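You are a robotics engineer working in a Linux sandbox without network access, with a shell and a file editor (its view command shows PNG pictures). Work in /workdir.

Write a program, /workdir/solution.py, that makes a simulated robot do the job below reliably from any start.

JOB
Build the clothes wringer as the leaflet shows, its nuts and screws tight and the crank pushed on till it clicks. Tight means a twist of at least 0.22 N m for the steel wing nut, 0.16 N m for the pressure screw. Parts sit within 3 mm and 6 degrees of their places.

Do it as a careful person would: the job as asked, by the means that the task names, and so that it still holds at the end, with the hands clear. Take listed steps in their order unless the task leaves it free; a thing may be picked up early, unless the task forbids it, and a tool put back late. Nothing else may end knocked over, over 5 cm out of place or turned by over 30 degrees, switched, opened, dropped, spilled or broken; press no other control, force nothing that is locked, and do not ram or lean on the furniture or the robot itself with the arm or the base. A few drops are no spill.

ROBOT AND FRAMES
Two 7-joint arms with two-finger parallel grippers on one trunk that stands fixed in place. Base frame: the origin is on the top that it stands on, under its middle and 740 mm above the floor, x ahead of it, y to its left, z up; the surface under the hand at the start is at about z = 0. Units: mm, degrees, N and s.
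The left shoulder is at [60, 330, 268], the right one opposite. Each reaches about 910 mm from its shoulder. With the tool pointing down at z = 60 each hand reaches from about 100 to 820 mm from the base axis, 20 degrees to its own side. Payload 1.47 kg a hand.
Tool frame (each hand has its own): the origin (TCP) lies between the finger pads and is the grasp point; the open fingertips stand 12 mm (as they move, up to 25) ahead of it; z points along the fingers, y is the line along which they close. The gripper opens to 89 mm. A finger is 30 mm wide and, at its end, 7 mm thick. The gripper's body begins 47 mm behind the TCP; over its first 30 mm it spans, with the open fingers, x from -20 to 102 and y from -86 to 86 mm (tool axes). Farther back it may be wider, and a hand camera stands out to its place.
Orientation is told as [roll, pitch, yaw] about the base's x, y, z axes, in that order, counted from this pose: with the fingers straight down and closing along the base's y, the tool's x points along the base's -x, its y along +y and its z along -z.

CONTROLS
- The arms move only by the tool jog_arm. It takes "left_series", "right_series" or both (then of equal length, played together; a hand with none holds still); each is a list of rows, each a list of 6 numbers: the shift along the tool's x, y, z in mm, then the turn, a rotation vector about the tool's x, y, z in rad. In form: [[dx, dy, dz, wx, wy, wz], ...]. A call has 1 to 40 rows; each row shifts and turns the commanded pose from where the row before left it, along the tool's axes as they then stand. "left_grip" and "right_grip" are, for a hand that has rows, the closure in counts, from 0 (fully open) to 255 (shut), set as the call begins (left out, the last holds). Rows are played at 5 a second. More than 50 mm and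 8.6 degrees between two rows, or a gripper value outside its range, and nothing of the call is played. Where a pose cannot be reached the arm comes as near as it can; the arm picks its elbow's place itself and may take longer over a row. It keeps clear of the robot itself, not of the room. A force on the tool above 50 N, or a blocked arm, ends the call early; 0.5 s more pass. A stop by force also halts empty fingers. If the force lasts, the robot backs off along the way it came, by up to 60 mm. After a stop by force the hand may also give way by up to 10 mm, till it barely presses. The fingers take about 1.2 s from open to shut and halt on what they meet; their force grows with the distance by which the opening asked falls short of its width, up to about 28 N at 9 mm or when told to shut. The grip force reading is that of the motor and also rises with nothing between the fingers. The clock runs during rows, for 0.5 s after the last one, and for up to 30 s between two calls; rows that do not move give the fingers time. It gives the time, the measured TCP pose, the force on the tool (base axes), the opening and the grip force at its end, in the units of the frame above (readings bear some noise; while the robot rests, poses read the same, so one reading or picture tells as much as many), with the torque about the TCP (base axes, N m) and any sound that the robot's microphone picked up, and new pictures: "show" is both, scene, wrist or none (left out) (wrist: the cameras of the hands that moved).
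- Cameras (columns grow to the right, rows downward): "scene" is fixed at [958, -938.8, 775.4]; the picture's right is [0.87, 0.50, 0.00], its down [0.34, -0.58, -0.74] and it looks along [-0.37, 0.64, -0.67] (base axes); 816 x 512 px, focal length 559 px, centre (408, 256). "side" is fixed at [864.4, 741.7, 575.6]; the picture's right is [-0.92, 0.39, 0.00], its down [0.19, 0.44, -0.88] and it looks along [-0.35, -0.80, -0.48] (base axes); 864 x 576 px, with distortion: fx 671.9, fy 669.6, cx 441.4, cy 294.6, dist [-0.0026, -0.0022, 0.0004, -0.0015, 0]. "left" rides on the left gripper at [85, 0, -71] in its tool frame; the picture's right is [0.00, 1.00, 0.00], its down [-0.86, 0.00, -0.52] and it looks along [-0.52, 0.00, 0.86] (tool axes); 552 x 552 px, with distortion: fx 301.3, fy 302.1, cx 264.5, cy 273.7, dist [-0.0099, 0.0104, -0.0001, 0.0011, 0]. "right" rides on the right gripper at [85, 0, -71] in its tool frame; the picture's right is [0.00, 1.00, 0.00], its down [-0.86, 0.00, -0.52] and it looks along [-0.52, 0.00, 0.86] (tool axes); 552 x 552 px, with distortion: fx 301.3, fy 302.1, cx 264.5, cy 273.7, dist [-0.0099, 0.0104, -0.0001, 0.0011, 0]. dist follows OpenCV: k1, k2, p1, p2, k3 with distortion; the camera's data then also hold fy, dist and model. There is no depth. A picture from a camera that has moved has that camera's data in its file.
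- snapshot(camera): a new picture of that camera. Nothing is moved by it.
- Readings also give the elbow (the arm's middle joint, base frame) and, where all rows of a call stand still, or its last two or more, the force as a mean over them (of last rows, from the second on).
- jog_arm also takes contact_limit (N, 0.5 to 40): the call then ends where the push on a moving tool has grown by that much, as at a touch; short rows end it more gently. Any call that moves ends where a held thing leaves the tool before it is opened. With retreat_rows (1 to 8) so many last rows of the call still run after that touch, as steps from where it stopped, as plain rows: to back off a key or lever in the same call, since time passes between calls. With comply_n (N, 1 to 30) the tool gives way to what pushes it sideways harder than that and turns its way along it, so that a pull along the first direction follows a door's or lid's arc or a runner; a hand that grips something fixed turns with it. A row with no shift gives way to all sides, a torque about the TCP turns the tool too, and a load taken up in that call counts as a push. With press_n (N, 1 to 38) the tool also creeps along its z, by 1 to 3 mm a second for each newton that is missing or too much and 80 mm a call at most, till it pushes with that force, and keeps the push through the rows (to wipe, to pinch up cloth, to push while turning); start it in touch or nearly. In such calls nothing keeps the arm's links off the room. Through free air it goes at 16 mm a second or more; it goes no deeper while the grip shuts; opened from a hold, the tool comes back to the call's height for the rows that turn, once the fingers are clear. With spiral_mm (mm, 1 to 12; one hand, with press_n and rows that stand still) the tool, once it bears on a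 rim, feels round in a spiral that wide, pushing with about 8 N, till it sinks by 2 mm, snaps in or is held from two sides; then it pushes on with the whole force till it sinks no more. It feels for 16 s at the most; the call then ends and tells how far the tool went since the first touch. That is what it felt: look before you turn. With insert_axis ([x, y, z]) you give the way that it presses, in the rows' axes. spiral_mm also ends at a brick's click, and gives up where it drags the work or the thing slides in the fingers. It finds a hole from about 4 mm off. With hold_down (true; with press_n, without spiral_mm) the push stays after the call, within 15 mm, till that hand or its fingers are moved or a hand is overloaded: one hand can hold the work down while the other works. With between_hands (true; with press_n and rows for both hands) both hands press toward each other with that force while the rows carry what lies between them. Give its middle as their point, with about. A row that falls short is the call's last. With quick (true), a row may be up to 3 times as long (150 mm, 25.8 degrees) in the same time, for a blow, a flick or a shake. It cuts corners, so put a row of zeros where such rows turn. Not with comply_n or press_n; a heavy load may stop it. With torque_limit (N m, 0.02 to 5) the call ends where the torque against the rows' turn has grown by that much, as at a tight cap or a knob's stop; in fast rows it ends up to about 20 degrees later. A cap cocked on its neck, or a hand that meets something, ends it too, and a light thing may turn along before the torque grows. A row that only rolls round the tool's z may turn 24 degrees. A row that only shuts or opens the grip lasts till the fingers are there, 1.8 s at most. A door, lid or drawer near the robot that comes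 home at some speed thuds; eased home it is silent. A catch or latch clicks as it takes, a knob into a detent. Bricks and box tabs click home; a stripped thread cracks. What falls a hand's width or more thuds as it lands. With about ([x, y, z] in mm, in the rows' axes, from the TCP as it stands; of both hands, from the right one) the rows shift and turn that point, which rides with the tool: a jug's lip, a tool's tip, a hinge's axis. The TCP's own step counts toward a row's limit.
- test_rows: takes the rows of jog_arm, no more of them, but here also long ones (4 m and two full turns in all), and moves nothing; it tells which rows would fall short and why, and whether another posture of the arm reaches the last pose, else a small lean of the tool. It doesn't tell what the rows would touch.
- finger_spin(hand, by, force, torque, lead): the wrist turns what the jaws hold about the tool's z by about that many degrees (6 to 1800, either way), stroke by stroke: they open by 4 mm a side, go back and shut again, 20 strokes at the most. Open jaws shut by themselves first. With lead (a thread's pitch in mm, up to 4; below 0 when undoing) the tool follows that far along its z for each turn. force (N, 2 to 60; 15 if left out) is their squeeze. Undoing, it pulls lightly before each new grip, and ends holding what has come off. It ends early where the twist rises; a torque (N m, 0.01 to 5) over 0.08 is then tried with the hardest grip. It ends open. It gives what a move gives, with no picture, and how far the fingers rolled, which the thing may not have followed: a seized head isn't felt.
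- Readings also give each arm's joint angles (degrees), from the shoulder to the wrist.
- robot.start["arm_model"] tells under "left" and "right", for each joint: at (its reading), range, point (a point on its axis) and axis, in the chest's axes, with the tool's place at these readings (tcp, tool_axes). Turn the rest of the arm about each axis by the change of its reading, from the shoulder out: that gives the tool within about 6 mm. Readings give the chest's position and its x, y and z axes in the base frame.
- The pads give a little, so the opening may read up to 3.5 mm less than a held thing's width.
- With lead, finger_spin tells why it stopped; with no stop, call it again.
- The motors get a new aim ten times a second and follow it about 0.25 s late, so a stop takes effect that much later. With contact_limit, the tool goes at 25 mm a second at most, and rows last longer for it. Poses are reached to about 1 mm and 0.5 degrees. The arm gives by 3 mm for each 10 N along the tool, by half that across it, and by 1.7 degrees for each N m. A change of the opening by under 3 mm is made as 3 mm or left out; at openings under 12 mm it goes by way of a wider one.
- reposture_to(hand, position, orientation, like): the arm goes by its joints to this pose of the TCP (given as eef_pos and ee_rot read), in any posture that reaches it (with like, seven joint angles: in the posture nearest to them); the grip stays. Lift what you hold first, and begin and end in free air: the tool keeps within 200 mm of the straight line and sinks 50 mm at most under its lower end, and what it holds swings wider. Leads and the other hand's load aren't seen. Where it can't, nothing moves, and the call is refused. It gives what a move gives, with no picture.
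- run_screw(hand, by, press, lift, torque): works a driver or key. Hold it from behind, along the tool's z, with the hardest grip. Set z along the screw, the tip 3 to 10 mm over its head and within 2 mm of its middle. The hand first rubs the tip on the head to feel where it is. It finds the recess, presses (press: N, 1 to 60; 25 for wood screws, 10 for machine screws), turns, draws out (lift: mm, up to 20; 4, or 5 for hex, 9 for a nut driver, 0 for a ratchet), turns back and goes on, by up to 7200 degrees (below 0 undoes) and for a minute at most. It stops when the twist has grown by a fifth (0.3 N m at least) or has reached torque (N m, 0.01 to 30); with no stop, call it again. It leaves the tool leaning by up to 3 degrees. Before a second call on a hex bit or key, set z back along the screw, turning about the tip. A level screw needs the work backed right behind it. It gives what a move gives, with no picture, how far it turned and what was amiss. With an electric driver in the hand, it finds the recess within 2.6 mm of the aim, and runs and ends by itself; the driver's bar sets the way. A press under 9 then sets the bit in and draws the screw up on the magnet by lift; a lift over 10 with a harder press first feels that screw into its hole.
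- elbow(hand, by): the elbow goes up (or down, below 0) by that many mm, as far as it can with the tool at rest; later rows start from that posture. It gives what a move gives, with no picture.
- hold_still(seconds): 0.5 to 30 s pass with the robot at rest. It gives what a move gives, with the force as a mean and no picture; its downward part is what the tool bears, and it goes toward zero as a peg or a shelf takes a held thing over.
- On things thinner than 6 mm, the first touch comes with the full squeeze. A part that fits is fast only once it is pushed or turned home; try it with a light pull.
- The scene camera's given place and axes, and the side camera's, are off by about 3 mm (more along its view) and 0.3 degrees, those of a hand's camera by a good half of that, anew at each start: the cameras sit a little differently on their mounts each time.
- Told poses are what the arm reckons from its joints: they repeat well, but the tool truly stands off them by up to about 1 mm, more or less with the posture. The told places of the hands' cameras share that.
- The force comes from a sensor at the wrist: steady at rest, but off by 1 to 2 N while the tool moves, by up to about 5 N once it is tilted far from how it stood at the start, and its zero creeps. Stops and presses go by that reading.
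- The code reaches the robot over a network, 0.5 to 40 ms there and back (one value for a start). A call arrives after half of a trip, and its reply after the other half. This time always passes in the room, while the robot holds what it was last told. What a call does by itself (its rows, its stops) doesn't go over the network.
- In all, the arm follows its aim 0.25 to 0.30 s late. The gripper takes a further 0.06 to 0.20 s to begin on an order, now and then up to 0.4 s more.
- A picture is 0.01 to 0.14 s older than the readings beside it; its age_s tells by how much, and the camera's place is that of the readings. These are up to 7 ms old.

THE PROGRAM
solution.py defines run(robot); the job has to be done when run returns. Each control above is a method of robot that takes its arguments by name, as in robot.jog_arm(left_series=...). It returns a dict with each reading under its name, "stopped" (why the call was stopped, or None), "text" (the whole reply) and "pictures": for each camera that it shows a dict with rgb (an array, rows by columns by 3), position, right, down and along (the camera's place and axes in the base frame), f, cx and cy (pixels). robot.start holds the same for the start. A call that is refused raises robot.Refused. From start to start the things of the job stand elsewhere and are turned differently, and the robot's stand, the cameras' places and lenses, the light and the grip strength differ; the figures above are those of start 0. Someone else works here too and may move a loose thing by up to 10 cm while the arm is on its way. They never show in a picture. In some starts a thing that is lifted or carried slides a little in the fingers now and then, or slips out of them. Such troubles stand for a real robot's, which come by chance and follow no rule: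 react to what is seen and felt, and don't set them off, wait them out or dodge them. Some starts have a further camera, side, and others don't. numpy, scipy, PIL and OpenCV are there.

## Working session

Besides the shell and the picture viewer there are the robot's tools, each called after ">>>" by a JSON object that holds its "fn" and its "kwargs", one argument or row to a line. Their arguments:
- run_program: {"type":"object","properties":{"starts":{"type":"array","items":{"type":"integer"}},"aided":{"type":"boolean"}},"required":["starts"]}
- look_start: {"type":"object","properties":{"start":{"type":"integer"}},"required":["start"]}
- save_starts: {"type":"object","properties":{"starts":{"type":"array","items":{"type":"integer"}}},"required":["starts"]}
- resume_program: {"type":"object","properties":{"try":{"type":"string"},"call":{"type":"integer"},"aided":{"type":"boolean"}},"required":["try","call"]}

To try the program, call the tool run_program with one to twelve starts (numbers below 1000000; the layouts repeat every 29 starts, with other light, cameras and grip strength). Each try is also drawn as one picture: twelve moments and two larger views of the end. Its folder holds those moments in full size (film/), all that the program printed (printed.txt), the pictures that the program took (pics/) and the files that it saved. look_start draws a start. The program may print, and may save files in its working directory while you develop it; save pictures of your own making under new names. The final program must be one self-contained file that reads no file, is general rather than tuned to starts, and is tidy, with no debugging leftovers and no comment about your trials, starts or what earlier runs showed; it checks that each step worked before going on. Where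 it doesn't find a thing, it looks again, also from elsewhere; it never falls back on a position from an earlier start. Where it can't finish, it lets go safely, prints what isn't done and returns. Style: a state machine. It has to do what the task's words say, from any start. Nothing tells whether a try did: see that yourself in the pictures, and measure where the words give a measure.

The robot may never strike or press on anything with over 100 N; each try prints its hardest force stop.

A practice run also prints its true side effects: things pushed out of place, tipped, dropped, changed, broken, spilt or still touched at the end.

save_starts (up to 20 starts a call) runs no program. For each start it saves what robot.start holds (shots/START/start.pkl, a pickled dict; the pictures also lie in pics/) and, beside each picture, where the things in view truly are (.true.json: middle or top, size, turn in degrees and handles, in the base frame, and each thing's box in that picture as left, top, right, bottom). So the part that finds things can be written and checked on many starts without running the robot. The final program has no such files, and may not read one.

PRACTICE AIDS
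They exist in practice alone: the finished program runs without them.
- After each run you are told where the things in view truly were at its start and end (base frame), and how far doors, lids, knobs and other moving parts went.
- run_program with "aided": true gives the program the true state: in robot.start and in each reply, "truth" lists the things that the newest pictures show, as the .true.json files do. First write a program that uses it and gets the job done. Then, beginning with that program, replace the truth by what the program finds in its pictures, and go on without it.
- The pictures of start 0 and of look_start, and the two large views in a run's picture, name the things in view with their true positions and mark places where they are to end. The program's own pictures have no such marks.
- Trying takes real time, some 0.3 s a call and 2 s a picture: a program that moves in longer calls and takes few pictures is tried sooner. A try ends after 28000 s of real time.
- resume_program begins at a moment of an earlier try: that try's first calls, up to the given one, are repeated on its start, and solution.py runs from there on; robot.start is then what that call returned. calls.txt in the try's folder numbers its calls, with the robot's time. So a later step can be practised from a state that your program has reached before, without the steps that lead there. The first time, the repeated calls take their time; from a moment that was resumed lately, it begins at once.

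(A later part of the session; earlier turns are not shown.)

```bash
cd /workdir/dev; cat p70_job.py
```

```text
# ---------------------------------------------------------------- the job

PATIENCE = 7


class Job:
    """The state machine. Each state is a method that returns the next state."""

    def __init__(self, robot):
        self.robot, readings = robot, dict(robot.start)
        self.left, self.right = self.arms = [Arm(robot, side, readings) for side in ('left', 'right')]
        self.bench, self.frame_known, self.todo = None, False, list(STEPS)
        self.step = self.thing = self.plan = self.site = self.way = self.last_seen = None
        self.ways_out, self.setbacks, self.searches = [], 0, 0

    @property
    def arm(self):
        return self.plan.arm

    def run(self):
        state = self.wake
        while state:
            try:
                state = state()
            except (Setback, self.robot.Refused) as trouble:
                print(f'Setback: {trouble}')
                self.setbacks += 1
                state = self.recover if self.setbacks < PATIENCE + 3 else None
        if self.todo:
            print('Not done:', ', '.join(step.name for step in self.todo))

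    # ---- getting about

    def home(self, arm):
        if arm is self.right:
            return upright((400, -600, 380), 150)
        return upright((520, self.bench.frame[1, 3] + 560 if self.bench else 330, 400), 180)

    def park(self, arm):
        if gap(arm.pose, self.home(arm))[0] > 20:
            arm.travel(self.home(arm), self.bench.ceiling)

    def go(self, arm, goal, opening=None):
        """Takes a hand to a pose, with the other arm out of its way."""
        self.park(self.right if arm is self.left else self.left)
        arm.travel(goal, self.bench.ceiling, opening)

    def look_at(self, spot, distance, choice=0, thing=None):
        """A picture of a spot by the handiest arm: from above, or aslant from where most of a built-in thing shows.

        Further choices look from other sides.
        """
        options = []
        for arm, yaw in itertools.product(self.arms, range(0, 360, 45 if thing else 90)):
            tool = upright((0, 0, 0), yaw_of(self.bench.frame) + yaw, -10 if thing else 14)
            tool = shifted(tool, spot - apply(tool @ CAMERA, (0, -0.15 * distance, distance)))
            skin = apply(tool, hand_shape(89).skin)
            tool = shifted(tool, Z * max(0.0, np.max(self.bench.ceiling(skin) - skin[:, 2])))
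            if arm.chain.solve(tool) is not None:
                hidden = self.bench.hidden(thing, (tool @ CAMERA)[:3, 3]) if thing else 0
                options.append((strain(arm, tool) + gap(arm.pose, tool)[0] / 600 + 8 * hidden, arm, tool))
        if not options:
            raise Setback('no hand can look there')
        _, arm, tool = sorted(options, key=lambda option: option[0])[choice % len(options)]
        self.go(arm, tool, 89)
        return arm.look()

    # ---- looking round

    def wake(self):
        for arm in (self.right, self.left):
            arm.move(shifted(arm.aim, Z * (390 - arm.aim[2, 3])), pace=45)
        self.left.unwind(self.home(self.left))
        self.right.unwind(upright((480, -150, 350), 180, 6))
        return self.find_frame

    def find_frame(self):
        sort = KINDS['frame']
        if self.bench:
            self.park(self.left)
        for x, y in ((480, -150), (520, -40), (440, -280)):
            self.right.travel(upright((x, y, 350), 180, 6), lambda points: 280.0, 89)
            view = self.right.look()
            guesses = sweep(view, FRAME, np.eye(4), (470, y), 230, sort.period, 4)
            where, likely = max((track(view, FRAME, guess, sort.doubt) for _, guess in guesses), key=lambda found: found[1])
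            if likely > 0.55 * sort.usual:
                self.bench = self.bench or Bench()
                self.bench.set_frame(where if where[1, 0] > 0 else where @ flat(0, 0, 0, 180))
                return self.survey
        raise Setback('the frame is not to be seen')

    def tray_spot(self, side):
        return self.bench.frame[:3, 3] + ((60, side * 330, 0) if side else (165, 0, 0))

    def survey(self):
        """Each hand measures the frame from three sides, which also settles its camera, and looks over its trays."""
        bench, sightings = self.bench, []
        x, y, _ = bench.frame[:3, 3]
        for arm, side, trays in ((self.left, 1, (1,)), (self.right, -1, (0, -1))):
            views = []
            for yaw in (180 + side * 90, 180, 180 - side * 150):
                self.go(arm, upright((x, y + side * 85, 295), yaw, 10), 89)
                views.append(arm.look())
            arm.mount, frame = calibrate(views, bench.frame, bench.built())
            if arm is self.left:
                bench.set_frame(frame)
            else:
                arm.rebase(flat(*bench.frame[:3, 3], yaw_of(bench.frame)) @ inverse(flat(*frame[:3, 3], yaw_of(frame))))
            for tray in trays if bench.missing() else ():
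                spot = self.tray_spot(tray)
                self.go(arm, upright(spot + (-15, 0, 260 if tray else 240), 180, 14))
                view = arm.look()
                bench.add_tray(view, tray, spot[:2])
                sightings += bench.sightings(view, bench.missing(), spot[:2], 220)
        bench.take_in(sightings, 0.6)
        self.frame_known = True
        return self.choose

    def search(self):
        """Looks for a part where it was seen last, then over the trays and the frame, each time from another side."""
        spots = [self.tray_spot(side) for side in (0, -1, 1)] + [self.bench.frame[:3, 3] - (110, 0, 0)]
        if self.last_seen is not None:
            spots.insert(0, self.last_seen * (1, 1, 0))
        turn, index = divmod(self.searches, len(spots))
        if turn == 2:
            print(f'No {self.step.kind} is to be found that can be taken.')
            return self.finish
        self.searches += 1
        view = self.look_at(spots[index], 330 if self.step.long else 260, turn)
        self.bench.review(view)
        self.bench.take_in(self.bench.sightings(view, self.bench.missing(), spots[index][:2], 190), 0.65)
        return self.choose

    # ---- taking a part

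    def choose(self):
        self.thing = self.plan = self.way = None
        if not self.todo or self.setbacks >= PATIENCE:
            return self.finish
        if not self.frame_known:
            return self.find_frame
        self.step = self.todo[0]
        loose = self.bench.loose(self.step.kind)
        found = make_plan(self.bench, self.arms, loose, self.step)
        if found:
            self.thing, self.plan = found
            return self.approach
        found = make_detour(self.bench, self.arms, loose, self.step)
        if found:
            self.step, self.thing, self.plan = found
            return self.approach
        return self.search

    def forget(self):
        self.bench.things.remove(self.thing)
        self.last_seen, self.searches = self.thing.pose[:3, 3], 0
        self.thing = self.plan = self.way = None

    def approach(self):
        """Comes down to the part in two stages and measures it at each."""
        arm, thing, plan, sort = self.arm, self.thing, self.plan, KINDS[self.thing.kind]
        self.go(arm, shifted(thing.pose @ plan.grip.pose @ pose((0, 0, -30)), Z * 70), plan.opening)
        others, far = self.bench.solids(thing), arm.look()
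        guess = thing.pose
        thing.pose, likely = track(far, thing.shape, guess, sort.doubt, others)
        if likely < 0.55 * sort.usual:
            raise Setback(f'the {thing.kind} is no longer where it was')
        if not self.bench.room_for(thing.pose @ plan.grip.pose, plan.opening, thing, 0.2):
            self.setbacks += 1
            return self.choose
        self.ways_out = [arm.aim]
        arm.move(thing.pose @ plan.grip.pose @ pose((0, 0, -28)), rest=1)
        near = arm.look()
        thing.pose = refine([far, near], thing.shape, thing.pose, guess, sort.doubt, others)
        if (likeness(near, thing.shape, thing.pose, others) or likely) < 0.45 * sort.usual:
            raise Setback(f'the {thing.kind} is no longer where it was')
        return self.take

    def take(self):
        arm, thing, grip = self.arm, self.thing, self.plan.grip
        tool = thing.pose @ grip.pose
        near = tool @ pose((0, 0, -20))
        self.ways_out.append(arm.aim)
        grip.cost += 1.5
        if arm.play(arm.way_to(near, 5) + arm.way_to(tool, 3.5, start=near), contact_limit=5):
            raise Setback(f'the fingers met something beside the {thing.kind}')
        miss = (inverse(arm.pose) @ tool)[:3, 3] * (1, 0, 1)
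        arm.grip(0)
        if not arm.holds(grip.width):
            raise Setback(f'the fingers shut to {arm.opening:.1f} mm on the {thing.kind}')
        grip.cost -= 1.5
        arm.load, self.ways_out = (thing.shape, pose(miss) @ inverse(grip.pose)), []
        arm.move(shifted(arm.aim, Z * 32), pace=8)
        return self.carry

    # ---- putting it in

    def over(self, height):
        """The tool's pose that has the held part at a height on its way in."""
        return self.site @ self.step.before(self.plan.goal, height) @ inverse(self.arm.load[1])

    def gauge(self, view):
        """Where a picture shows the held part, and whether it has slid in the fingers."""
        (shape, held), into = self.arm.load, np.kron(np.eye(2), self.plan.grip.pose[:3, :3] ** 2)
        usual, slid = (track(view, shape, view.tool @ held, np.sqrt(into @ doubt ** 2), self.bench.wringer())
                       for doubt in (spread(0.7, 0.4, 0.7, 0.3, 0.6, 0.2), spread(1.5, 0.5, 4, 1.5, 5, 0.3)))
        return (slid[0], True) if slid[1] > usual[1] + 0.1 else (usual[0], False)

    def compare(self):
        """Measures the held part and the frame in one picture."""
        arm, view = self.arm, self.arm.look()
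        where, _ = self.gauge(view)
        arm.load = (self.thing.shape, inverse(view.tool) @ where)
        if self.step.lasting:
            others = [(self.thing.shape, where)] + self.bench.built()
            self.site = refine([view], FRAME, self.site, self.site, spread(1, 1, 0.4, 0.1, 0.1, 0.2), others)
            if (likeness(view, FRAME, self.site, others) or 1) < 0.4 * KINDS['frame'].usual:
                self.frame_known = False
                raise Setback('the frame is no longer where it was')

    def carry(self):
        arm, step = self.arm, self.step
        self.site, self.way = self.bench.frame, None
        outside = step.standoff(self.over(step.rims[0] + 4))
        aside = step.long and step.lasting and not step.aslant
        self.go(arm, shifted(outside, X * 65 + Z * max(0.0, 285 - outside[2, 3])) if aside else outside)
        self.compare()
        if aside:
            self.go(arm, step.standoff(self.over(step.rims[0] + 4)))
        self.ways_out = [arm.aim]
        arm.move(self.over(step.rims[0] + 6), pace=12, rest=3)
        self.compare()
        self.way = Way(arm, step, self.site, self.plan.goal)
        self.way.line_up(step.rims[0] + 2)
        return self.insert

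    def insert(self):
        step, way, release = self.step, self.way, self.plan.release
        bears = way.descend(release or (0 if step.aslant else -5))
        if bears and way.height > release + step.lands:
            return self.try_beside
        return self.thread if step.twist else self.let_go

    def try_beside(self):
        """The part has caught on something: unless it has slid in the fingers, it is tried a little aside."""
        way = self.way
        height = way.height
        way.step_aside()
        if way.hunt.tries > 7:
            raise Setback(f'the {self.step.name} does not go in')
        if way.hunt.tries % 3 == 1 and self.gauge(self.arm.look())[1]:
            raise Setback(f'the {self.step.name} has slid in the fingers')
        way.line_up(height + 2)
        return self.insert

    def thread(self):
        """Gives a nut or screw its first turn under a light push, and tries with a light pull if it has taken."""
        way = self.way
        third = (self.arm.chain.winding(self.arm.aim) - 40) / 3
        for _ in range(3):
            way.turn(third, way.told - self.step.pitch / 3, 8)
            way.trim()
        height = way.height
        way.go(height + 1, height + 2.2)
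        if way.force[2] < -2.5:
            way.go(height)
            return self.tighten
        way.go(height + 3)
        way.turn(-3 * third, height + 3, 8)
        way.go(height)
        return self.try_beside

    def tighten(self):
        """Turns the wings half round at a time, and in small steps once they begin to resist."""
        arm, step, way, grip = self.arm, self.step, self.way, self.plan.grip
        height, snug = way.height, False
        arm.load, way.hold = None, inverse(grip.pose)
        for _ in range(70):
            if arm.chain.winding(arm.aim) < 45:
                way.turn(-180, height, 22.5, opening=46, rest=0)
                arm.grip(0)
                if arm.opening < grip.width / 2:
                    break
                height = max(height - step.pitch / 2, -1)
                way.feel()
                way.trim()
            if snug or way.turn(arm.chain.winding(arm.aim) - 40, height, 15, torque_limit=0.1):
                way.turn(2, height, 2)
            snug = way.torque[2] > 0.1
            if way.torque[2] > 1.5 * step.twist:
                return self.let_go
            way.trim()
        raise Setback(f'the {step.name} does not come tight')

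    def let_go(self):
        arm, thing = self.arm, self.thing
        thing.pose = arm.pose @ self.way.hold @ inverse(self.step.axes(self.plan.goal))
        arm.grip(parting_opening(self.plan.grip))
        arm.load = self.way = None
        away = self.step.standoff(arm.aim)
        arm.move(away if self.step.aslant else shifted(away, Z * 20), pace=10, rest=1)
        self.ways_out = []
        if not self.step.lasting:
            thing.pose = self.site @ self.plan.goal
            return self.choose
        return self.press_crank if thing.kind == 'crank' else self.check

    def prop(self, end, x, z, opening):
        """The pose in which the fingertips bear on the frame's end with their corners."""
        lean = rot(Y, end * 30) @ rot(Z, 90 + end * 90) @ DOWN
        return self.site @ pose((x, 0, z) - lean @ (-15.5, 0, fingertip(opening)), lean)

    def squeeze(self, steps):
        """Moves both hands toward each other by so many mm; gives what was heard."""
        shifts = [self.site[:3, 0] * -end * step for end, step in zip(SIDES, steps)]
        rows = {f'{arm.side}_series': [[*(shift @ arm.aim[:3, :3]).tolist(), 0, 0, 0]] + [[0] * 6] * 2
                for arm, shift in zip(self.arms, shifts)}
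        reply = self.left.call('jog_arm', **rows)
        for arm, shift in zip(self.arms, shifts):
            arm.aim = arm.pose if reply['stopped'] else shifted(arm.aim, shift)
        return reply['text']

    def press_crank(self):
        """The right hand backs the far post while the left one pushes the crank's hub home."""
        along, hub = self.site[:3, 0], (inverse(self.site) @ self.thing.pose)[0, 3] + 6.3
        self.go(self.right, self.prop(-1, -152, 104, 30), 30)
        self.left.travel(self.prop(1, hub + 12, 110, 0), self.bench.ceiling, 0)
        self.squeeze((0, 0))
        free = [arm.wrench for arm in self.arms]
        self.right.line(self.prop(-1, -126, 104, 30), pace=1.5, contact_limit=3)
        self.left.line(self.prop(1, 165, 110, 0), pace=1.5, contact_limit=3)

        def pushes():
            return np.array([end * (arm.wrench - zero)[:3] @ along for end, arm, zero in zip(SIDES, self.arms, free)])

        clicked = False
        for _ in range(30):
            if clicked or pushes()[0] > 46:
                break
            clicked = 'click' in self.squeeze(np.clip((min(pushes()[0] + 5, 48) - pushes()) * 0.17, -2, 2))
        for _ in range(8):
            if pushes().max() > 5:
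                self.squeeze(-np.minimum(pushes() * 0.17, 2))
        for _ in range(2):
            self.squeeze((-10, -10))
        self.park(self.right)
        if not clicked:
            raise Setback('the crank does not click')
        return self.check

    def seat(self):
        """Where the part should now be, in the frame's axes."""
        goal, left = self.plan.goal, inverse(self.site) @ self.thing.pose
        if self.thing.kind == 'board':
            return flat(0, np.sign(goal[1, 3]) * 53, 78, 0)
        if self.thing.kind == 'crank':
            return pose((163, 0, 110), rot(X, -90))
        return flat(*goal[:3, 3], yaw_of(left)) if self.step.twist else goal

    def check(self):
        """Looks whether the part sits in its place: from where the hand is, then from better places."""
        bench, thing, seat = self.bench, self.thing, self.seat()
        thing.pose = self.site @ seat
        doubt = spread(1, 1, 1.5, 0.01 if 'roller' in thing.kind else 1.5, 1.5, 0.01 if thing.kind == 'spring' else 1)
        for choice in range(3):
            view = self.look_at(thing.pose[:3, 3], 230, choice - 1, thing) if choice else self.arm.look()
            where, likely = track(view, thing.shape, thing.pose, doubt, bench.wringer())
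            if likely > 0.55 * KINDS[thing.kind].usual and gap(where, thing.pose)[0] < 3:
                break
        thing.seat = seat
        bench.set_frame(bench.frame)
        self.todo.pop(0)
        self.setbacks, self.searches, self.last_seen = 0, 0, None
        return self.choose

    # ---- trouble, and the end

    def recover(self):
        """Backs out; then tries again with the part in hand, lays it back, or looks for it anew."""
        if not self.plan:
            return self.choose if self.bench else self.find_frame if self.setbacks < 3 else None
        arm, step, way = self.arm, self.step, self.way
        arm.play([], rest=3)
        if arm.load and not arm.holds(self.plan.grip.width):
            self.thing.pose, arm.load = arm.pose @ arm.load[1], None
        if not arm.load:
            arm.grip(parting_opening(self.plan.grip) if way else self.plan.opening)
        elif way and way.told < step.rims[0] + 4:
            way.go(*np.arange(way.told + 3, step.rims[0] + 8, 3), contact_limit=10)
        while self.ways_out:
            arm.move(self.ways_out.pop(), pace=10)
        if not arm.load:
            self.forget()
            return self.search
        if step.lasting and (not self.frame_known or self.setbacks % 3 == 0 or self.setbacks >= PATIENCE):
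            self.plan.grip.cost += 1.5
            self.plan.goal, self.plan.release = inverse(self.bench.frame) @ self.thing.pose, 0.0
            self.step = laying_down(step, self.plan.goal)
        return self.carry

    def finish(self):
        for arm in self.arms:
            self.park(arm)
        return None


def run(robot):
    Job(robot).run()
```

```bash
cd /workdir/dev; cat tail.py x2.py build.py st.py lib.py fake.py
```

```text
# ======== dev hooks
import pickle, os, glob, time, traceback
np.set_printoptions(precision=2, suppress=True, linewidth=170)
DEV = dict(calls=0, shots=[], n=0, last=None)
class _Robot:
    def __init__(s, r): s._r = r; s.start = r.start; s.Refused = r.Refused
    def __getattr__(s, k):
        f = getattr(s._r, k)
        def g(**a):
            DEV['calls'] += 1
            rep = f(**a)
            if k != 'snapshot':
                extra = [l for l in rep['text'].split('\n') if not l.startswith(('t:', 'left_', 'right_', 'chest', 'left joints', 'right joints')) and l.strip()]
                if k == 'elbow': print('   elbow', a, '->', rep[a['hand'] + '_elbow'])
                if extra or (rep['stopped'] and 'asked' not in rep['stopped']): print('   #%d' % DEV['calls'], k, (rep['stopped'] or '').replace("the force on the tool changed by as much as was asked; the commanded pose now lies on the row's line, as far along as the tool got", 'CONTACT'), [e[:200] for e in extra if rep['stopped'] is None or rep['stopped'] not in e])
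                DEV['t'] = rep['t']; DEV['rep'] = rep
                if rep['t'] > globals().get('T_MAX', 1e9): raise SystemError('dev time cap')
            if rep.get('truth'): DEV['truth'] = rep['truth']; DEV['truth_no'] = DEV['calls']
            return rep
        return g
_look = Arm.look
def _lk(s):
    pic = s.robot.snapshot(camera=s.side)['pictures'][s.side]
    v = View(pic, s.opening, s.mount, s.shift); v.no = DEV['calls']; v.side = s.side
    pickle.dump(dict(pic=pic, opening=s.opening, mount=s.mount, shift=s.shift, side=s.side, state=DEV.get('state'), truth=DEV.get('truth') if DEV.get('truth_no') == v.no else None), open('v%04d.pkl' % v.no, 'wb'))
    return v
Arm.look = _lk
def _name(shape): return next((k for k, v in SHAPES.items() if v is shape), '?')
_refine = refine
def refine(views, shape, where, prior, doubt, others=(), **k):
    out = _refine(views, shape, where, prior, doubt, others, **k)
    if not DEV.get('quiet'):
        v = views[-1]
        DEV.setdefault('fits', []).append(dict(no=v.no, kind=_name(shape), where=out, prior=prior, doubt=doubt, others=[(_name(a), b) for a, b in others], state=DEV.get('state')))
        print('    fit v%d %s d' % (v.no, _name(shape)), untwist(inverse(prior) @ out) * [1, 1, 1, 57.3, 57.3, 57.3], 'like %.2f' % (likeness(v, shape, out, others) or -1))
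    return out
def _quiet(f):
    def g(*a, **k):
        q = DEV.get('quiet'); DEV['quiet'] = True
        try: return f(*a, **k)
        finally: DEV['quiet'] = q
    return g
Bench.sightings = _quiet(Bench.sightings); Bench.review = _quiet(Bench.review)
_travel = Arm.travel
def _tr(s, goal, *a, **k):
    _travel(s, goal, *a, **k); DEV.setdefault('elbow', []).append((DEV['calls'], s.side, s.read('elbow'))); DEV.setdefault('lag', []).append((DEV['calls'], s.side, untwist(inverse(goal) @ s.pose) * [1, 1, 1, 57.3, 57.3, 57.3], bool(s.load)))
Arm.travel = _tr
_play = Way.play
def _wp(s, poses, opening=None, rest=2, **limit):
    out = _play(s, poses, opening, rest, **limit)
    print('     %s t%.0f h %.1f/%.1f' % ('STOP' if out else '    ', DEV.get('t', 0), s.height, s.told), 'off', s.offset.round(1), 'want', s.wanted.round(1), 'F', s.force.round(1), 'T', s.torque, ('spin %.0f w %.1f' % (s.spin, s.arm.opening)) if s.spin else '')
    return out
Way.play = _wp
_NM = {'drip pan': 'pan', 'brass bearing': 'bearing', 'saddle block': 'saddle', 'coil spring': 'spring', 'pressure bar': 'bar', 'top beam': 'beam', 'steel wing nut': 'nut', 'pressure screw': 'screw', 'feed board': 'board', 'wringer frame': 'frame'}
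def _truth(job):
    if DEV.get('truth') and job.thing:
        c = [t for t in DEV['truth'] if _NM.get(t['name'], t['name']) == job.thing.kind]
        if c:
            t = min(c, key=lambda t: np.linalg.norm(np.array(t['centre']) - job.thing.pose[:3, 3]))
            f = [t for t in DEV['truth'] if t['name'] == 'wringer frame']
            print('    TRUTH', job.thing.kind, 'in frame', apply(inverse(job.bench.frame), t['centre']).round(1), 'yaw', t.get('yaw'), 'tilt', t.get('tilt'), 'minus mine', (t['centre'] - job.thing.pose[:3, 3]).round(1), 'frame err', f and (f[0]['centre'] - job.bench.frame[:3, 3])[:2].round(1), round(yaw_of(job.bench.frame), 1))
def _dump(job):
    def enc(v):
        if isinstance(v, (Plan, Way)): return (type(v).__name__, v.arm.side, {k: x for k, x in vars(v).items() if k != 'arm'})
        return v
    d = dict(job={k: enc(v) for k, v in vars(job).items() if k not in ('robot', 'arms', 'left', 'right', 'todo')}, todo=[s.name for s in job.todo],
             arms={a.side: dict(aim=a.aim, mount=a.mount, shift=a.shift, load=a.load and (_name(a.load[0]), a.load[1]), told_opening=a.told_opening) for a in job.arms},
             readings={k: v for k, v in job.left.readings.items() if k not in ('pictures', 'truth')}, calls=DEV['calls'])
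    return d
class _U(pickle.Unpickler):
    def find_class(s, m, n): return globals()[n] if n in ('Bench', 'Thing', 'Grip', 'Plan', 'Step') else super().find_class(m, n)
def _plain(o):
    if type(o).__name__ in ('Bench', 'Thing', 'Grip', 'Step', 'Hunt'):
        if id(o) not in _plain.m: _plain.m[id(o)] = {'__cls': type(o).__name__}; _plain.m[id(o)].update({k: _plain(v) for k, v in vars(o).items()})
        return _plain.m[id(o)]
    if isinstance(o, dict): return {k: _plain(v) for k, v in o.items()}
    if isinstance(o, (list, tuple)): return type(o)(_plain(v) for v in o)
    return o
def _unplain(o):
    if isinstance(o, dict) and '__cls' in o:
        if id(o) not in _unplain.m:
            x = object.__new__(globals()[o['__cls']]); _unplain.m[id(o)] = x
            vars(x).update({k: _unplain(v) for k, v in o.items() if k != '__cls'})
        return _unplain.m[id(o)]
    if isinstance(o, dict): return {k: _unplain(v) for k, v in o.items()}
    if isinstance(o, (list, tuple)): return type(o)(_unplain(v) for v in o)
    return o
def _wrap(name):
    f = getattr(Job, name)
    def g(s):
        DEV['state'] = (name, s.todo[0].name if s.todo else None)
        _plain.m = {}
        pickle.dump(dict(_plain(_dump(s)), state=name), open('s%04d.pkl' % DEV['calls'], 'wb'))
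        pickle.dump(DEV.get('fits', []), open('fits.pkl', 'wb'))
        print('[%d t=%.0f r=%.0f] %s: %s' % (DEV['calls'], DEV.get('t', 0), time.time() - DEV['t0'], name, DEV['state'][1]),
              (s.plan.arm.side, s.plan.grip.pose[:3, 3], round(s.plan.grip.cost, 1), s.plan.opening, s.plan.release, s.step.lasting, round(tilt_of(s.plan.goal))) if name == 'approach' else (s.arm.opening, s.arm.wrench) if name == 'carry' else '')
        if STOP and (name, DEV['state'][1]) == STOP: return None
        out = f(s)
        if name in ('check', 'approach'): _truth(s)
        return out
    g.__name__ = name
    setattr(Job, name, g)
for _n in STATES: _wrap(_n) if hasattr(Job, _n) else None
def run(robot):
    import contextlib
    with open('log.txt', 'w', buffering=1) as log, contextlib.redirect_stdout(log): _run(robot)
    print(open('log.txt').read().strip().split('\n')[-1])
def _run(robot):
    DEV['t0'] = time.time()
    r = _Robot(robot); first = None
    if RESUME:
        _unplain.m = {}; raw = pickle.load(open(RESUME, 'rb')); d = _unplain(raw)
        r.start = {**d['readings'], **robot.start}; DEV['calls'] = d['calls']
    job = Job(r)
    if RESUME:
        for k, v in d['job'].items():
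            if isinstance(v, tuple) and v and isinstance(v[0], str) and v[0] in ('Plan', 'Way'):
                o = object.__new__(globals()[v[0]]); vars(o).update(v[2], arm=getattr(job, v[1])); v = o
            setattr(job, k, v)
        job.todo = [s for s in STEPS if s.name in d['todo']]
        if job.step and job.step.lasting and job.todo and job.step.name == job.todo[0].name: job.step = job.todo[0]
        if job.way: job.way.step = job.step
        for a in job.arms:
            vars(a).update(d['arms'][a.side]); a.load = a.load and (SHAPES[a.load[0]], a.load[1])
        Job.wake = lambda s: getattr(s, FIRST or d['state'])
    try:
        if 'EXTRA' in globals(): EXTRA(job)
        job.run()
    except Exception:
        traceback.print_exc(file=__import__('sys').stdout)
    pickle.dump(DEV.get('fits', []), open('fits.pkl', 'wb'))
    pickle.dump(DEV.get('lag', []), open('lag.pkl', 'wb')); pickle.dump(DEV.get('elbow', []), open('elbow.pkl', 'wb'))
    print('END', DEV.get('state'), 'calls', DEV['calls'], 't', DEV.get('t'), 'real', round(time.time() - DEV['t0']))
import os
START = int(os.getcwd().split('start')[-1].split('_')[0]) if 'start' in os.getcwd() else 0
LOW = 'pan bearing roller saddle spring bar beam'
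SUB = {0: LOW, 1: LOW, 7: LOW[4:], 5: 'bearing roller crank', 6: 'bearing roller crank', 26: 'bearing roller crank', 8: 'bearing roller crank',
       23: 'beam nut', 10: 'beam nut', 15: 'beam screw', 22: 'board', 14: 'board'}
T_MAX = 560
def EXTRA(job):
    job.todo = [s for s in STEPS if s.kind.split()[-1] in SUB.get(START, SUB[0]).split()]
    if START in (26, 8):
        job.todo[-1].goals = [pose((171, 0, 110))]
        KINDS['crank'].grips = [Grip(pose((0, 38, 0)) @ g.pose, g.width, g.cost) for g in grips(X, 10, [(0, -7, 0)], (0, 10, 20))]
_choose = Job.choose
def _ch(s):
    if START in (22, 14) and not s.bench.built():
        s.bench.things += [Thing(t.kind, s.bench.frame @ t.goals[0], t.goals[0]) for t in STEPS if t.kind in ('crank roller', 'bar', 'beam')]
    return _choose(s)
Job.choose = _ch
_squeeze = Job.squeeze
def _sq(s, steps):
    out = _squeeze(s, steps)
    print('    squeeze', np.round(steps, 1), [(apply(inverse(s.site) @ a.pose, (-15.5, 0, fingertip(a.opening))).round(1), (a.wrench[:3] @ s.site[:3, :3]).round(1)) for a in s.arms])
    return out
Job.squeeze = _sq
_turn = Way.turn
def _tn(s, by, *a, **k):
    out = _turn(s, by, *a, **k)
    if by == -180:
        DEV['strokes'] = DEV.get('strokes', 0) + 1
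        if DEV['strokes'] % 3 == 1:
            s.arm.look(); print('    TRUE', [(apply(inverse(s.line), t['centre']).round(1), t.get('yaw'), t.get('tilt')) for t in DEV.get('truth', []) if _NM.get(t['name']) == s.step.kind])
    return out
Way.turn = _tn
import sys,glob,argparse
a=argparse.ArgumentParser(); a.add_argument('--resume'); a.add_argument('--stop'); a.add_argument('--first'); a.add_argument('--extra'); a.add_argument('--skip',type=int,default=0); a.add_argument('--final',action='store_true'); a=a.parse_args()
src='\n\n'.join(open(f).read().strip('\n')+'\n' for f in sorted(glob.glob('/workdir/dev/p[0-9][0-9]_*.py')))
if not a.final:
    res=None
    if a.resume: r,c=a.resume.split(':'); res=f'/workdir/runs/{r}/s{int(c):04d}.pkl'; open(res)
    src+=f"\nRESUME={res!r}; STOP={tuple(a.stop.split(':')) if a.stop else None!r}; FIRST={a.first!r}; SKIP={a.skip}\n"
    src+="STATES='wake find_frame survey choose search approach take carry insert try_beside thread tighten let_go press_crank check recover finish give_up inspect put_down'.split()\n"
    if a.extra: src+='\n'+open('/workdir/dev/'+a.extra).read()
    src+=open('/workdir/dev/tail.py').read()
compile(src,'solution.py','exec'); open('/workdir/solution.py','w').write(src); print(len(src.split('\n')),'lines')
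from lib import *
def _unplain(o,m):
    if isinstance(o, dict) and '__cls' in o:
        if id(o) not in m:
            x = object.__new__(globals()[o['__cls']]); m[id(o)] = x
            vars(x).update({k: _unplain(v,m) for k, v in o.items() if k != '__cls'})
        return m[id(o)]
    if isinstance(o, dict): return {k: _unplain(v,m) for k, v in o.items()}
    if isinstance(o, (list, tuple)): return type(o)(_unplain(v,m) for v in o)
    return o
def state(run,n):
    raw=pickle.load(open(f'/workdir/runs/{run}/s{n:04d}.pkl','rb')); d=_unplain(raw,{})
    class R: start=d['readings']; Refused=KeyError
    job=Job(R)
    for k, v in d['job'].items():
        if isinstance(v, tuple) and v and isinstance(v[0], str) and v[0] in ('Plan', 'Way'):
            o = object.__new__(globals()[v[0]]); vars(o).update(v[2], arm=getattr(job, v[1])); v = o
        setattr(job, k, v)
    job.todo = [s for s in STEPS if s.name in d['todo']]
    for a in job.arms:
        vars(a).update(d['arms'][a.side]); a.load = a.load and (SHAPES[a.load[0]], a.load[1])
    return job
import glob,pickle,time,os
for _f in sorted(glob.glob('/workdir/dev/p[0-9][0-9]_*.py')): exec(compile(open(_f).read(),_f,'exec'))
from tools import montage
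def mk(shot,mount=np.eye(4)): return View(shot['pic'],shot['read'][shot['cam']+'_grip_width'],mount,np.eye(4))
def draw(v,items,scale=2,margin=None,others=()):
    im=cv2.resize(v.rgb.clip(0,255).astype(np.uint8),None,fx=scale,fy=scale,interpolation=cv2.INTER_CUBIC); al=[]
    for k,(sh,T) in enumerate(items):
        P,_=v.edges(sh,T,others); uv=v.project(apply(T,P)); al.append(uv)
        for u in uv: cv2.circle(im,tuple(((u+.5)*scale*8-4).round().astype(int)),8,[(255,0,255),(0,255,255),(255,255,0)][k%3],-1,cv2.LINE_AA,3)
    al=np.vstack(al) if al else []
    if len(al) and margin is not None:
        a=np.maximum((al.min(0)-margin)*scale,0).astype(int); b=((al.max(0)+margin)*scale).astype(int); im=im[a[1]:b[1],a[0]:b[0]]
    return im
np.set_printoptions(precision=2,suppress=True,linewidth=160)
def view(run,no):
    d=pickle.load(open(f'/workdir/runs/{run}/v{no:04d}.pkl','rb')); return View(d['pic'],d['opening'],d['mount'],d.get('shift',np.eye(4)))
def fits(run): return pickle.load(open(f'/workdir/runs/{run}/fits.pkl','rb'))
def shown(run,no,scale=2,margin=None,plain=False):
    v=view(run,no); im=cv2.resize(v.rgb.clip(0,255).astype(np.uint8),None,fx=scale,fy=scale,interpolation=cv2.INTER_CUBIC); al=[]
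    for k,f in enumerate([f for f in fits(run) if f['no']==no and f['kind'] in SHAPES]):
        P,_=v.edges(SHAPES[f['kind']],f['where'],[(SHAPES[a],b) for a,b in f['others'] if a in SHAPES]); uv=v.project(apply(f['where'],P))
        if f['kind']!='frame' or not al: al.append(uv)
        if not plain:
          for u in uv: cv2.circle(im,tuple(((u+.5)*scale*8-4).round().astype(int)),8,[(255,0,255),(0,255,255),(255,255,0)][k%3],-1,cv2.LINE_AA,3)
    al=np.vstack(al) if al else []
    if len(al) and margin is not None:
        a=np.maximum((al.min(0)-margin)*scale,0).astype(int); b=((al.max(0)+margin)*scale).astype(int); im=im[a[1]:b[1],a[0]:b[0]]
    cv2.putText(im,f'{run[4:]} {no}',(3,14),0,.5,(255,255,0),1)
    return im
"""kinematic dry run with saved pictures only for exceptions in the code"""
import sys,os,pickle,numpy as np
s=int(sys.argv[1]); os.makedirs(f'/tmp/fake_start{s}',exist_ok=True); os.chdir(f'/tmp/fake_start{s}')
G={'__name__':'sol'}; exec(compile(open('/workdir/solution.py').read(),'solution.py','exec'),G); globals().update({k:v for k,v in G.items() if not k.startswith('__')})
d=pickle.load(open(f'/workdir/shots/{s}/start.pkl','rb'))
class R:
    class Refused(Exception): pass
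    start=d
    def __init__(s): s.r={k:v for k,v in d.items() if k!='pictures'}; s.p={h:Arm(None,h,d).pose for h in('left','right')}; s.r['t']=0
    def out(s):
        for h,p in s.p.items(): s.r[h+'_eef_pos']=p[:3,3]; s.r[h+'_ee_rot']=Rotation.from_matrix(p[:3,:3]@DOWN).as_euler('xyz',degrees=True)
        st=G['DEV'].get('state',('',))[0]
        for h in s.p:
            s.r[h+'_ft_force']=np.array([0,0,-4.*(st=='thread')]); s.r[h+'_wrist_torque']=np.array([0,0,.5*(st=='tighten' and np.random.rand()<.15)]); s.r[h+'_elbow']=[0,0,900]
        return dict(s.r,stopped=None,text='click' if st=='press_crank' and np.random.rand()<.2 else '')
    def jog_arm(s,**k):
        for h in s.p:
            for r in k.get(h+'_series',[]):
                a=np.degrees(np.linalg.norm(r[3:])); assert np.linalg.norm(r[:3])<=50 and (a<=8.6 or a<=24 and np.linalg.norm(r[:5])<1e-4),r
                s.p[h]=s.p[h]@twist(np.array(r)); s.r['t']+=.2
            if h+'_grip' in k:
                w=np.interp(-k[h+'_grip'],[-255,-245,-230,-210,-180,-150,-120,-90,-60,-30,0],(0,3.2,7.6,16,26,36.8,46.8,58,68,78.8,88.8))
                s.r[h+'_grip_width']=w or (JOB[0].plan.grip.width if G['DEV']['state'][0]!='press_crank' else 0)
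        s.r['t']+=.5; return s.out()
    def elbow(s,**k): return s.out()
    def reposture_to(s,hand,position,orientation,like): s.p[hand]=pose(position,Rotation.from_euler('xyz',orientation,degrees=True).as_matrix()@DOWN); return s.out()
    def snapshot(s,camera):
        c=s.p[camera]@CAMERA; return dict(pictures={camera:dict(d['pictures'][camera],position=c[:3,3],right=c[:3,0],down=c[:3,1],along=c[:3,2])})
JOB=[]
def ff(self):
    JOB.append(self); S=pickle.load(open(f'/workdir/runs/009_start{s}/shots.pkl','rb')); t=[t for t in S[0]['truth0'] if t['name']=='wringer frame'][0]
    F=flat(*t['centre'][:2],0,t['yaw']%180); b=self.bench=Bench(); b.set_frame(F); self.frame_known=True; sg=[]
    for i,c in ((2,(520,F[1,3]+330)),(3,(520,F[1,3]-330)),(4,(630,F[1,3]))):
        v=View(S[i]['pic'],88,np.eye(4),np.eye(4)); b.add_tray(v,{2:1,3:-1,4:0}[i],c); sg+=b.sightings(v,b.missing(),c,200)
    b.take_in(sg,.6); G['track']=lambda v,sh,g,*a:(g,1.); G['refine']=lambda v,sh,w,*a:w; G['likeness']=lambda *a:1.
    return self.choose
G['Job'].find_frame=ff
G['run'](R())
```

```bash
cd /workdir/runs; ls; ls 012_start26 | head -20; ls 012_start26/film; grep -n "leant" 01[1-4]_start*/log.txt | cut -c1-260 | head; grep -E "squeeze|heard" 012_start5/log.txt | cut -c1-200 | head -44
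```

```text
003_start0
004_start0
005_start0
006_start0
007_start0
008_start0
009_start1
009_start10
009_start14
009_start15
009_start16
009_start22
009_start23
009_start26
009_start5
009_start6
009_start7
009_start8
010_start0
011_start0
011_start1
011_start10
011_start14
011_start15
011_start16
011_start22
011_start23
011_start5
011_start6
011_start7
011_start8
012_start0
012_start1
012_start10
012_start14
012_start15
012_start22
012_start23
012_start26
012_start5
012_start6
012_start7
012_start8
013_start26
014_start26
calls.txt
elbow.pkl
film
film.png
fits.pkl
lag.pkl
log.txt
pics
printed.txt
s0000.pkl
s0004.pkl
s0006.pkl
s0026.pkl
s0031.pkl
s0034.pkl
s0041.pkl
s0043.pkl
s0045.pkl
s0046.pkl
s0050.pkl
00_0s.png
01_29s.png
02_47s.png
03_71s.png
04_96s.png
05_125s.png
06_153s.png
07_192s.png
08_242s.png
09_302s.png
10_356s.png
11_424s.png
011_start1/log.txt:8:   #13 jog_arm  ['the left upper arm leant on something, up to 5 N']
011_start10/log.txt:8:   #15 jog_arm  ['the left forearm leant on something, up to 38 N', 'hardest press of base, trunk or arm so far: 37 N']
011_start10/log.txt:9:   #16 jog_arm  ['the left forearm leant on something, up to 32 N', 'hardest press of base, trunk or arm so far: 37 N']
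011_start10/log.txt:10:   #17 jog_arm stopped in row 2 (left hand): the arm was blocked (forearm on something outside); the commanded pose is now the measured one ['the left forearm leant on something, up to 62 N', 'hardest press of base, trunk or arm so far: 
011_start15/log.txt:8:   #15 jog_arm  ['the left forearm leant on something, up to 19 N']
011_start15/log.txt:9:   #16 jog_arm  ['the left forearm leant on something, up to 18 N']
011_start15/log.txt:10:   #18 jog_arm  ['the left forearm leant on something, up to 23 N']
011_start15/log.txt:11:   #20 jog_arm  ['the left forearm leant on something, up to 16 N']
011_start15/log.txt:12:   #22 jog_arm  ['the left forearm leant on something, up to 16 N']
011_start15/log.txt:13:   #24 jog_arm  ['the left forearm leant on something, up to 22 N']
    squeeze [0 0] [(array([190.8,   1.1, 109.5]), array([-0.5, -0.1, -0. ])), (array([-152.4,    0.1,  103.5]), array([ 0.6, -0.2, -0.3]))]
    squeeze [0.8 0.7] [(array([173.2,   1.5, 109.6]), array([-0.4,  0.1, -0.2])), (array([-129.8,    0.2,  104.2]), array([-0.3, -0.3, -0.4]))]
    squeeze [0.8 0.7] [(array([172.3,   0.7, 109.6]), array([-0.2,  0.2, -0. ])), (array([-129.8,    0.1,  104.2]), array([-2.5,  0.1, -0.5]))]
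    squeeze [0.8 0.4] [(array([172. ,   1.2, 109.7]), array([ 0.9, -0.4,  0.1])), (array([-129.8,    0.1,  104.2]), array([-2.5,  0.1, -0.5]))]
    squeeze [0.8 0.6] [(array([171. ,   1.3, 109.9]), array([ 0.7, -0.1,  0.8])), (array([-129.7,   -0.1,  104.2]), array([-4.7,  0.2, -0.7]))]
    squeeze [0.8 0.2] [(array([170.8,   1.1, 109.9]), array([2. , 0.4, 1.1])), (array([-129.7,   -0.1,  104.2]), array([-5. ,  0.2, -0.7]))]
    squeeze [0.8 0.3] [(array([170.7,   1.1, 109.9]), array([2.1, 0.3, 1. ])), (array([-129.7,   -0.1,  104.2]), array([-5. ,  0.2, -0.7]))]
    squeeze [0.8 0.3] [(array([170.5,   1.1, 109.9]), array([3.3, 0.2, 1.2])), (array([-129.7,   -0.1,  104.2]), array([-5. ,  0.3, -0.8]))]
    squeeze [0.8 0.6] [(array([170.4,   0.9, 110.1]), array([4.6, 1.2, 1.8])), (array([-129.7,   -0.1,  104.2]), array([-7.2,  0.7, -0.9]))]
    squeeze [0.8 0.4] [(array([169.9,   0.9, 110. ]), array([5.4, 0.7, 1.5])), (array([-129.7,   -0.1,  104.2]), array([-7.5,  0.8, -0.9]))]
    squeeze [0.8 0.5] [(array([169.5,   0.5, 110. ]), array([5.7, 0.7, 1.6])), (array([-129.7,   -0.1,  104.2]), array([-7.5,  0.8, -1. ]))]
    squeeze [0.8 0.5] [(array([168.9,   0.1, 109.8]), array([7. , 1.4, 2. ])), (array([-129.8,   -0. ,  104.2]), array([-8.4, -0.2, -1.5]))]
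    squeeze [0.8 0.6] [(array([168.6,   0.2, 109.8]), array([6.8, 0.2, 1.4])), (array([-129.8,   -0.1,  104.2]), array([-10. ,   1.3,  -1.2]))]
    squeeze [0.8 0.3] [(array([168.1,  -0.2, 109.9]), array([7.6, 1.1, 1.8])), (array([-129.8,   -0.1,  104.2]), array([-10. ,   1.3,  -1.2]))]
    squeeze [0.8 0.4] [(array([168.1,  -0.4, 109.9]), array([9.5, 1.2, 2.1])), (array([-129.7,   -0.2,  104.2]), array([-11.2,   1.3,  -1.2]))]
    squeeze [0.8 0.5] [(array([168.1,  -0.4, 109.9]), array([9.4, 1.1, 2.1])), (array([-129.7,   -0.2,  104.2]), array([-12.3,   1.3,  -1.5]))]
    squeeze [0.8 0.3] [(array([167.9,  -0.6, 109.9]), array([12.2,  2.2,  2.9])), (array([-129.7,   -0.2,  104.2]), array([-12.3,   1.3,  -1.5]))]
    squeeze [0.8 0.8] [(array([167.9,  -0.7, 110. ]), array([13.3,  1.9,  2.9])), (array([-129.7,   -0.3,  104.3]), array([-14.8,   1.7,  -1.6]))]
    squeeze [0.8 0.6] [(array([167.8,  -0.7, 110. ]), array([14.8,  3.3,  3.7])), (array([-129.7,   -0.3,  104.3]), array([-14.9,   1.8,  -1.6]))]
    squeeze [0.8 0.8] [(array([167.8,  -0.7, 109.9]), array([16. ,  3. ,  3.8])), (array([-129.7,   -0.2,  104.2]), array([-16.6,   1.3,  -2. ]))]
    squeeze [0.8 0.7] [(array([167.7,  -0.7, 109.9]), array([17.5,  4.4,  4.6])), (array([-129.7,   -0.2,  104.2]), array([-17.3,   2.1,  -1.9]))]
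   #204 jog_arm  ['heard: snap']
    squeeze [0.8 0.9] [(array([166.8,  -0.5, 110.3]), array([18.3,  4. ,  4.7])), (array([-129.5,   -0.6,  104.4]), array([-19.3,   1.6,  -0.8]))]
    squeeze [0.8 0.7] [(array([166.8,  -0.5, 110.2]), array([19.4,  4.8,  6.4])), (array([-129.4,   -2. ,  104.7]), array([-19.8,  -1.7,  -2.2]))]
    squeeze [0.8 0.8] [(array([166.8,  -0.5, 110.2]), array([21.3,  6.6,  7.3])), (array([-129.4,   -2.1,  104.6]), array([-21.3,  -0.8,  -2.2]))]
    squeeze [0.8 0.8] [(array([166.7,  -0.6, 110.2]), array([22.2,  6.1,  7.3])), (array([-129.3,   -1.9,  104.6]), array([-22.5,  -1.7,  -2.6]))]
    squeeze [0.8 0.8] [(array([166.7,  -0.6, 110.2]), array([24. ,  7.7,  8.2])), (array([-129.4,   -2.1,  104.5]), array([-23.8,  -0.6,  -2.3]))]
    squeeze [0.8 0.9] [(array([166.7,  -0.5, 110.3]), array([24.9,  7.2,  8.1])), (array([-129.4,   -1.9,  104.6]), array([-25. ,  -1.7,  -2.8]))]
    squeeze [0.8 0.8] [(array([166.7,  -0.6, 110.2]), array([27.5,  8.2,  9. ])), (array([-129.4,   -2. ,  104.6]), array([-26.3,  -0.3,  -2.5]))]
    squeeze [0.8 1. ] [(array([166.7,  -0.6, 110.2]), array([27.5,  8.2,  9. ])), (array([-129.4,   -2.1,  104.6]), array([-28.7,   0.2,  -2.6]))]
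    squeeze [0.8 0.6] [(array([166.7,  -0.7, 110.2]), array([30.2,  9.4,  9.8])), (array([-129.3,   -2. ,  104.6]), array([-29.7,  -0.9,  -3.2]))]
    squeeze [0.9 0.9] [(array([166.7,  -0.7, 110.2]), array([30.2,  9.3,  9.8])), (array([-129.3,   -2.1,  104.6]), array([-31.2,   0.4,  -3. ]))]
    squeeze [-2. -2.] [(array([166.7,  -0.7, 110.2]), array([27.7,  8.3,  8.9])), (array([-129.3,   -2. ,  104.6]), array([-28.9,   0.3,  -2.7]))]
    squeeze [-2. -2.] [(array([166.7,  -0.7, 110.2]), array([25. ,  7.1,  8.1])), (array([-129.4,   -1.9,  104.6]), array([-25.1,  -1.5,  -2.9]))]
    squeeze [-2. -2.] [(array([166.8,  -0.7, 110.2]), array([19.9,  4.8,  6.4])), (array([-129.3,   -1.9,  104.6]), array([-21.6,  -0.5,  -2.1]))]
    squeeze [-2. -2.] [(array([166.8,  -0.6, 110.2]), array([16.4,  2.8,  3.9])), (array([-129.4,   -1.9,  104.6]), array([-19.1,  -0.4,  -1.6]))]
    squeeze [-2. -2.] [(array([166.9,  -0.6, 110.3]), array([13.6,  1.6,  2.9])), (array([-129.3,   -1.8,  104.6]), array([-14.5,  -1. ,  -1.3]))]
    squeeze [-2. -2.] [(array([167. ,  -0.6, 110.3]), array([10. ,  1.1,  2.2])), (array([-129.3,   -1.7,  104.5]), array([-11.9,  -1.9,  -3.1]))]
    squeeze [-1.8 -2. ] [(array([167. ,  -0.1, 110.3]), array([ 5.9, -0.7,  0.9])), (array([-129.7,   -1.1,  104.3]), array([-8.5, -2.8, -3.1]))]
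    squeeze [-1.1 -1.5] [(array([167.1,   0.1, 110.3]), array([ 4.6, -0.8,  0.6])), (array([-129.7,   -1.1,  104.3]), array([-5.9, -1.2, -1.9]))]
    squeeze [-10 -10] [(array([174.7,   1.2, 110.1]), array([-0.4, -0.5, -0.1])), (array([-136. ,    0.3,  104.5]), array([ 0.3, -0.4, -0.3]))]
    squeeze [-10 -10] [(array([184.6,   1.2, 110.3]), array([-0.2, -0.4, -0.1])), (array([-145.8,    0.1,  104.2]), array([ 0.3, -0.6, -0.4]))]
```

```bash
cd /workdir/runs; ls /workdir/shots | tr '\n' ' '; ls /workdir/shots/26/pics; cat /workdir/dev/x3.py; grep -A14 "insert: top beam" 012_start23/log.txt | grep -vE 'CONTACT|^    fit' | head -40 | cut -c1-170
```

```text
0 1 10 11 12 13 14 15 16 17 18 19 2 20 21 22 23 24 25 26 27 28 29 3 4 5 6 7 8 9 000_left.json
000_left.png
000_left.true.json
000_right.json
000_right.png
000_right.true.json
000_scene.json
000_scene.png
000_scene.true.json
000_side.json
000_side.png
000_side.true.json
T_MAX = 75
def _ff(s):
    for k, (p, yaw, pitch) in enumerate((((560, 200, 420), 170, -40), ((560, 400, 420), 200, -40))):
        s.left.travel(upright(p, yaw, pitch), lambda points: 250.0, 89); s.left.look()
    s.right.travel(upright((380, -150, 420), 125, -40), lambda points: 250.0, 89); s.right.look()
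    return None
Job.find_frame = _ff
[42 t=91 r=325] insert: top beam 
          t93 h 20.2/20.0 off [ 0.5 -0.5 -0.5] want [0. 0. 0.] F [ 0.2 -1.8  0.3] T [-0.04  0.01  0.03] 
          t95 h 4.7/4.5 off [ 0.5 -0.8 -0.3] want [ 0.  -0.2  0. ] F [ 0.3 -1.8  0.3] T [ 0.   -0.07 -0.22] 
     STOP t97 h 1.5/1.5 off [ 0.6 -0.4 -0.5] want [ 0.  -0.3 -0.6] F [ 2.1 -0.6 -0.5] T [-0.01  0.02  0.01] 
          t98 h 1.4/0.3 off [ 0.6 -0.5 -0.5] want [ 0.  -0.3 -0.6] F [ 2.9 -1.   0.2] T [-0.04 -0.02  0.06] 
     STOP t99 h 1.2/0.3 off [ 0.5 -0.5 -0.5] want [ 0.3 -0.4 -0.6] F [ 3.5 -0.9 -0.5] T [ 0.01  0.05 -0.01] 
          t100 h 1.1/0.0 off [ 0.5 -0.4 -0.5] want [ 0.3 -0.4 -0.6] F [ 1.1 -3.2  1.4] T [-0.    0.05  0.05] 
     STOP t101 h 1.1/-0.1 off [ 0.5 -0.4 -0.5] want [ 0.4 -0.7 -0.6] F [ 2.  -0.5 -0.6] T [-0.02  0.02 -0.01] 
          t103 h 1.2/-0.1 off [ 0.5 -0.7 -0.5] want [ 0.4 -0.7 -0.6] F [ 2.5  0.7 -0.1] T [-0.    0.03  0.  ] 
     STOP t104 h 1.1/-0.1 off [ 0.5 -0.7 -0.5] want [ 0.6 -0.7 -0.6] F [ 1.1 -0.2 -0.2] T [-0.02 -0.    0.  ] 
          t105 h 1.0/-0.1 off [ 0.5 -0.5 -0.5] want [ 0.6 -0.7 -0.6] F [ 0.3  0.  -0.3] T [-0.01 -0.06 -0.  ] 
--
[131 t=202 r=817] insert: top beam 
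     STOP t204 h 25.4/26.0 off [-0.6  0.2 -0.2] want [0. 0. 0.] F [ 0.3 -0.5  0.6] T [ 0.03  0.01 -0.01] 
          t205 h 25.3/24.2 off [-0.4  0.5  0.2] want [0. 0. 0.] F [ 2.1 -0.2  2.7] T [ 0.15  0.17 -0.12] 
[133 t=205 r=828] try_beside: top beam 
          t206 h 29.4/29.8 off [-0.5  0.5  0.8] want [0. 0. 0.] F [-0.2 -0.3  0.1] T [ 0.02 -0.03 -0.01] 
          t207 h 29.4/29.7 off [-0.6  0.5  0.8] want [ 0.2 -0.1  0.5] F [-0.3 -0.3  0. ] T [ 0.03 -0.03 -0.01] 
          t209 h 27.5/28.5 off [0.3 0.1 0.8] want [ 0.2 -0.1  0.5] F [-0.4 -0.3 -0.1] T [ 0.03 -0.09 -0.02] 
          t210 h 27.2/27.3 off [-0.1 -0.8  0.8] want [ 0.2 -0.1  0.5] F [-0.4 -0.2 -0. ] T [ 0.02 -0.06 -0.01] 
[138 t=210 r=847] insert: top beam 
     STOP t212 h 22.8/22.5 off [1.  0.1 0.6] want [ 0.2 -0.1  0.5] F [-0.2 -0.3  0.2] T [ 0.04 -0.03 -0.01] 
          t213 h 22.3/21.6 off [1.6 0.5 0.6] want [ 0.2 -0.1  0.5] F [-0.2 -0.1  0.7] T [-0.04 -0.11 -0.  ] 
          t214 h 21.6/19.6 off [0.6 0.2 0.8] want [ 0.2 -0.1  0.5] F [-0.1 -0.3  1.8] T [-0.02 -0.32 -0.01] 
     STOP t216 h 10.9/10.6 off [ 0.5 -1.6  0.2] want [ 0.2 -0.1  0.5] F [ 3.  -0.3  0.5] T [ 0.06 -0.1  -0.1 ] 
          t217 h 10.5/9.7 off [ 0.4 -2.  -0.5] want [ 0.2 -0.1  0.5] F [2.7 0.3 0.7] T [ 0.06 -0.07 -0.12] 
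          t218 h 6.5/4.2 off [ 0.5 -0.8 -0.1] want [ 0.5 -0.1  0.3] F [ 0.9 -2.6  4.4] T [ 0.06  0.28 -0.2 ] 
[144 t=218 r=883] try_beside: top beam 
          t220 h 8.9/11.0 off [ 0.6 -1.  -0.1] want [ 0.5 -0.1  0.3] F [ 3.4 -1.2 -1.3] T [ 0.   -0.14 -0.19] 
          t221 h 9.4/10.9 off [ 0.7 -1.1  0.1] want [ 0.  -0.9  0.6] F [ 3.4  0.2 -1. ] T [ 0.02 -0.22 -0.18] 
          t222 h 9.4/9.7 off [ 0.7 -1.1  0.1] want [ 0.5 -0.9  0.2] F [ 2.8 -1.7  0.1] T [-0.05 -0.2  -0.15] 
          t223 h 8.9/8.5 off [ 0.6 -0.9 -0.3] want [ 0.8 -1.  -0.1] F [ 0.9 -2.3  0.7] T [-0.04 -0.09 -0.28] 
[148 t=223 r=904] insert: top beam 
          t225 h 6.6/4.0 off [ 0.6 -0.6 -0.7] want [ 0.8 -1.3 -0.9] F [ 1.5 -1.6  3.7] T [0.05 0.17 0.19] 
[149 t=225 r=909] try_beside: top beam 
          t226 h 10.3/11.1 off [ 0.1 -1.1 -0.9] want [ 0.8 -1.3 -0.9] F [ 4.4 -0.3 -0.9] T [0.01 0.04 0.11] 
          t227 h 10.7/11.0 off [ 0.2 -0.7 -0.5] want [ 0.3 -0.8  0.9] F [ 3.6  0.3 -0.1] T [ 0.   -0.11 -0.24] 
          t228 h 10.5/9.8 off [ 0.3 -1.1 -0.1] want [ 0.7 -0.8  0.3] F [ 1.1 -0.6  0.4] T [ 0.   -0.1  -0.24] 
          t230 h 10.1/8.6 off [ 1.2 -0.5 -0.5] want [ 0.8 -0.8 -0.4] F [-0.8 -2.2  0.6] T [-0.02 -0.08 -0.13] 
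[153 t=230 r=930] insert: top beam 
```

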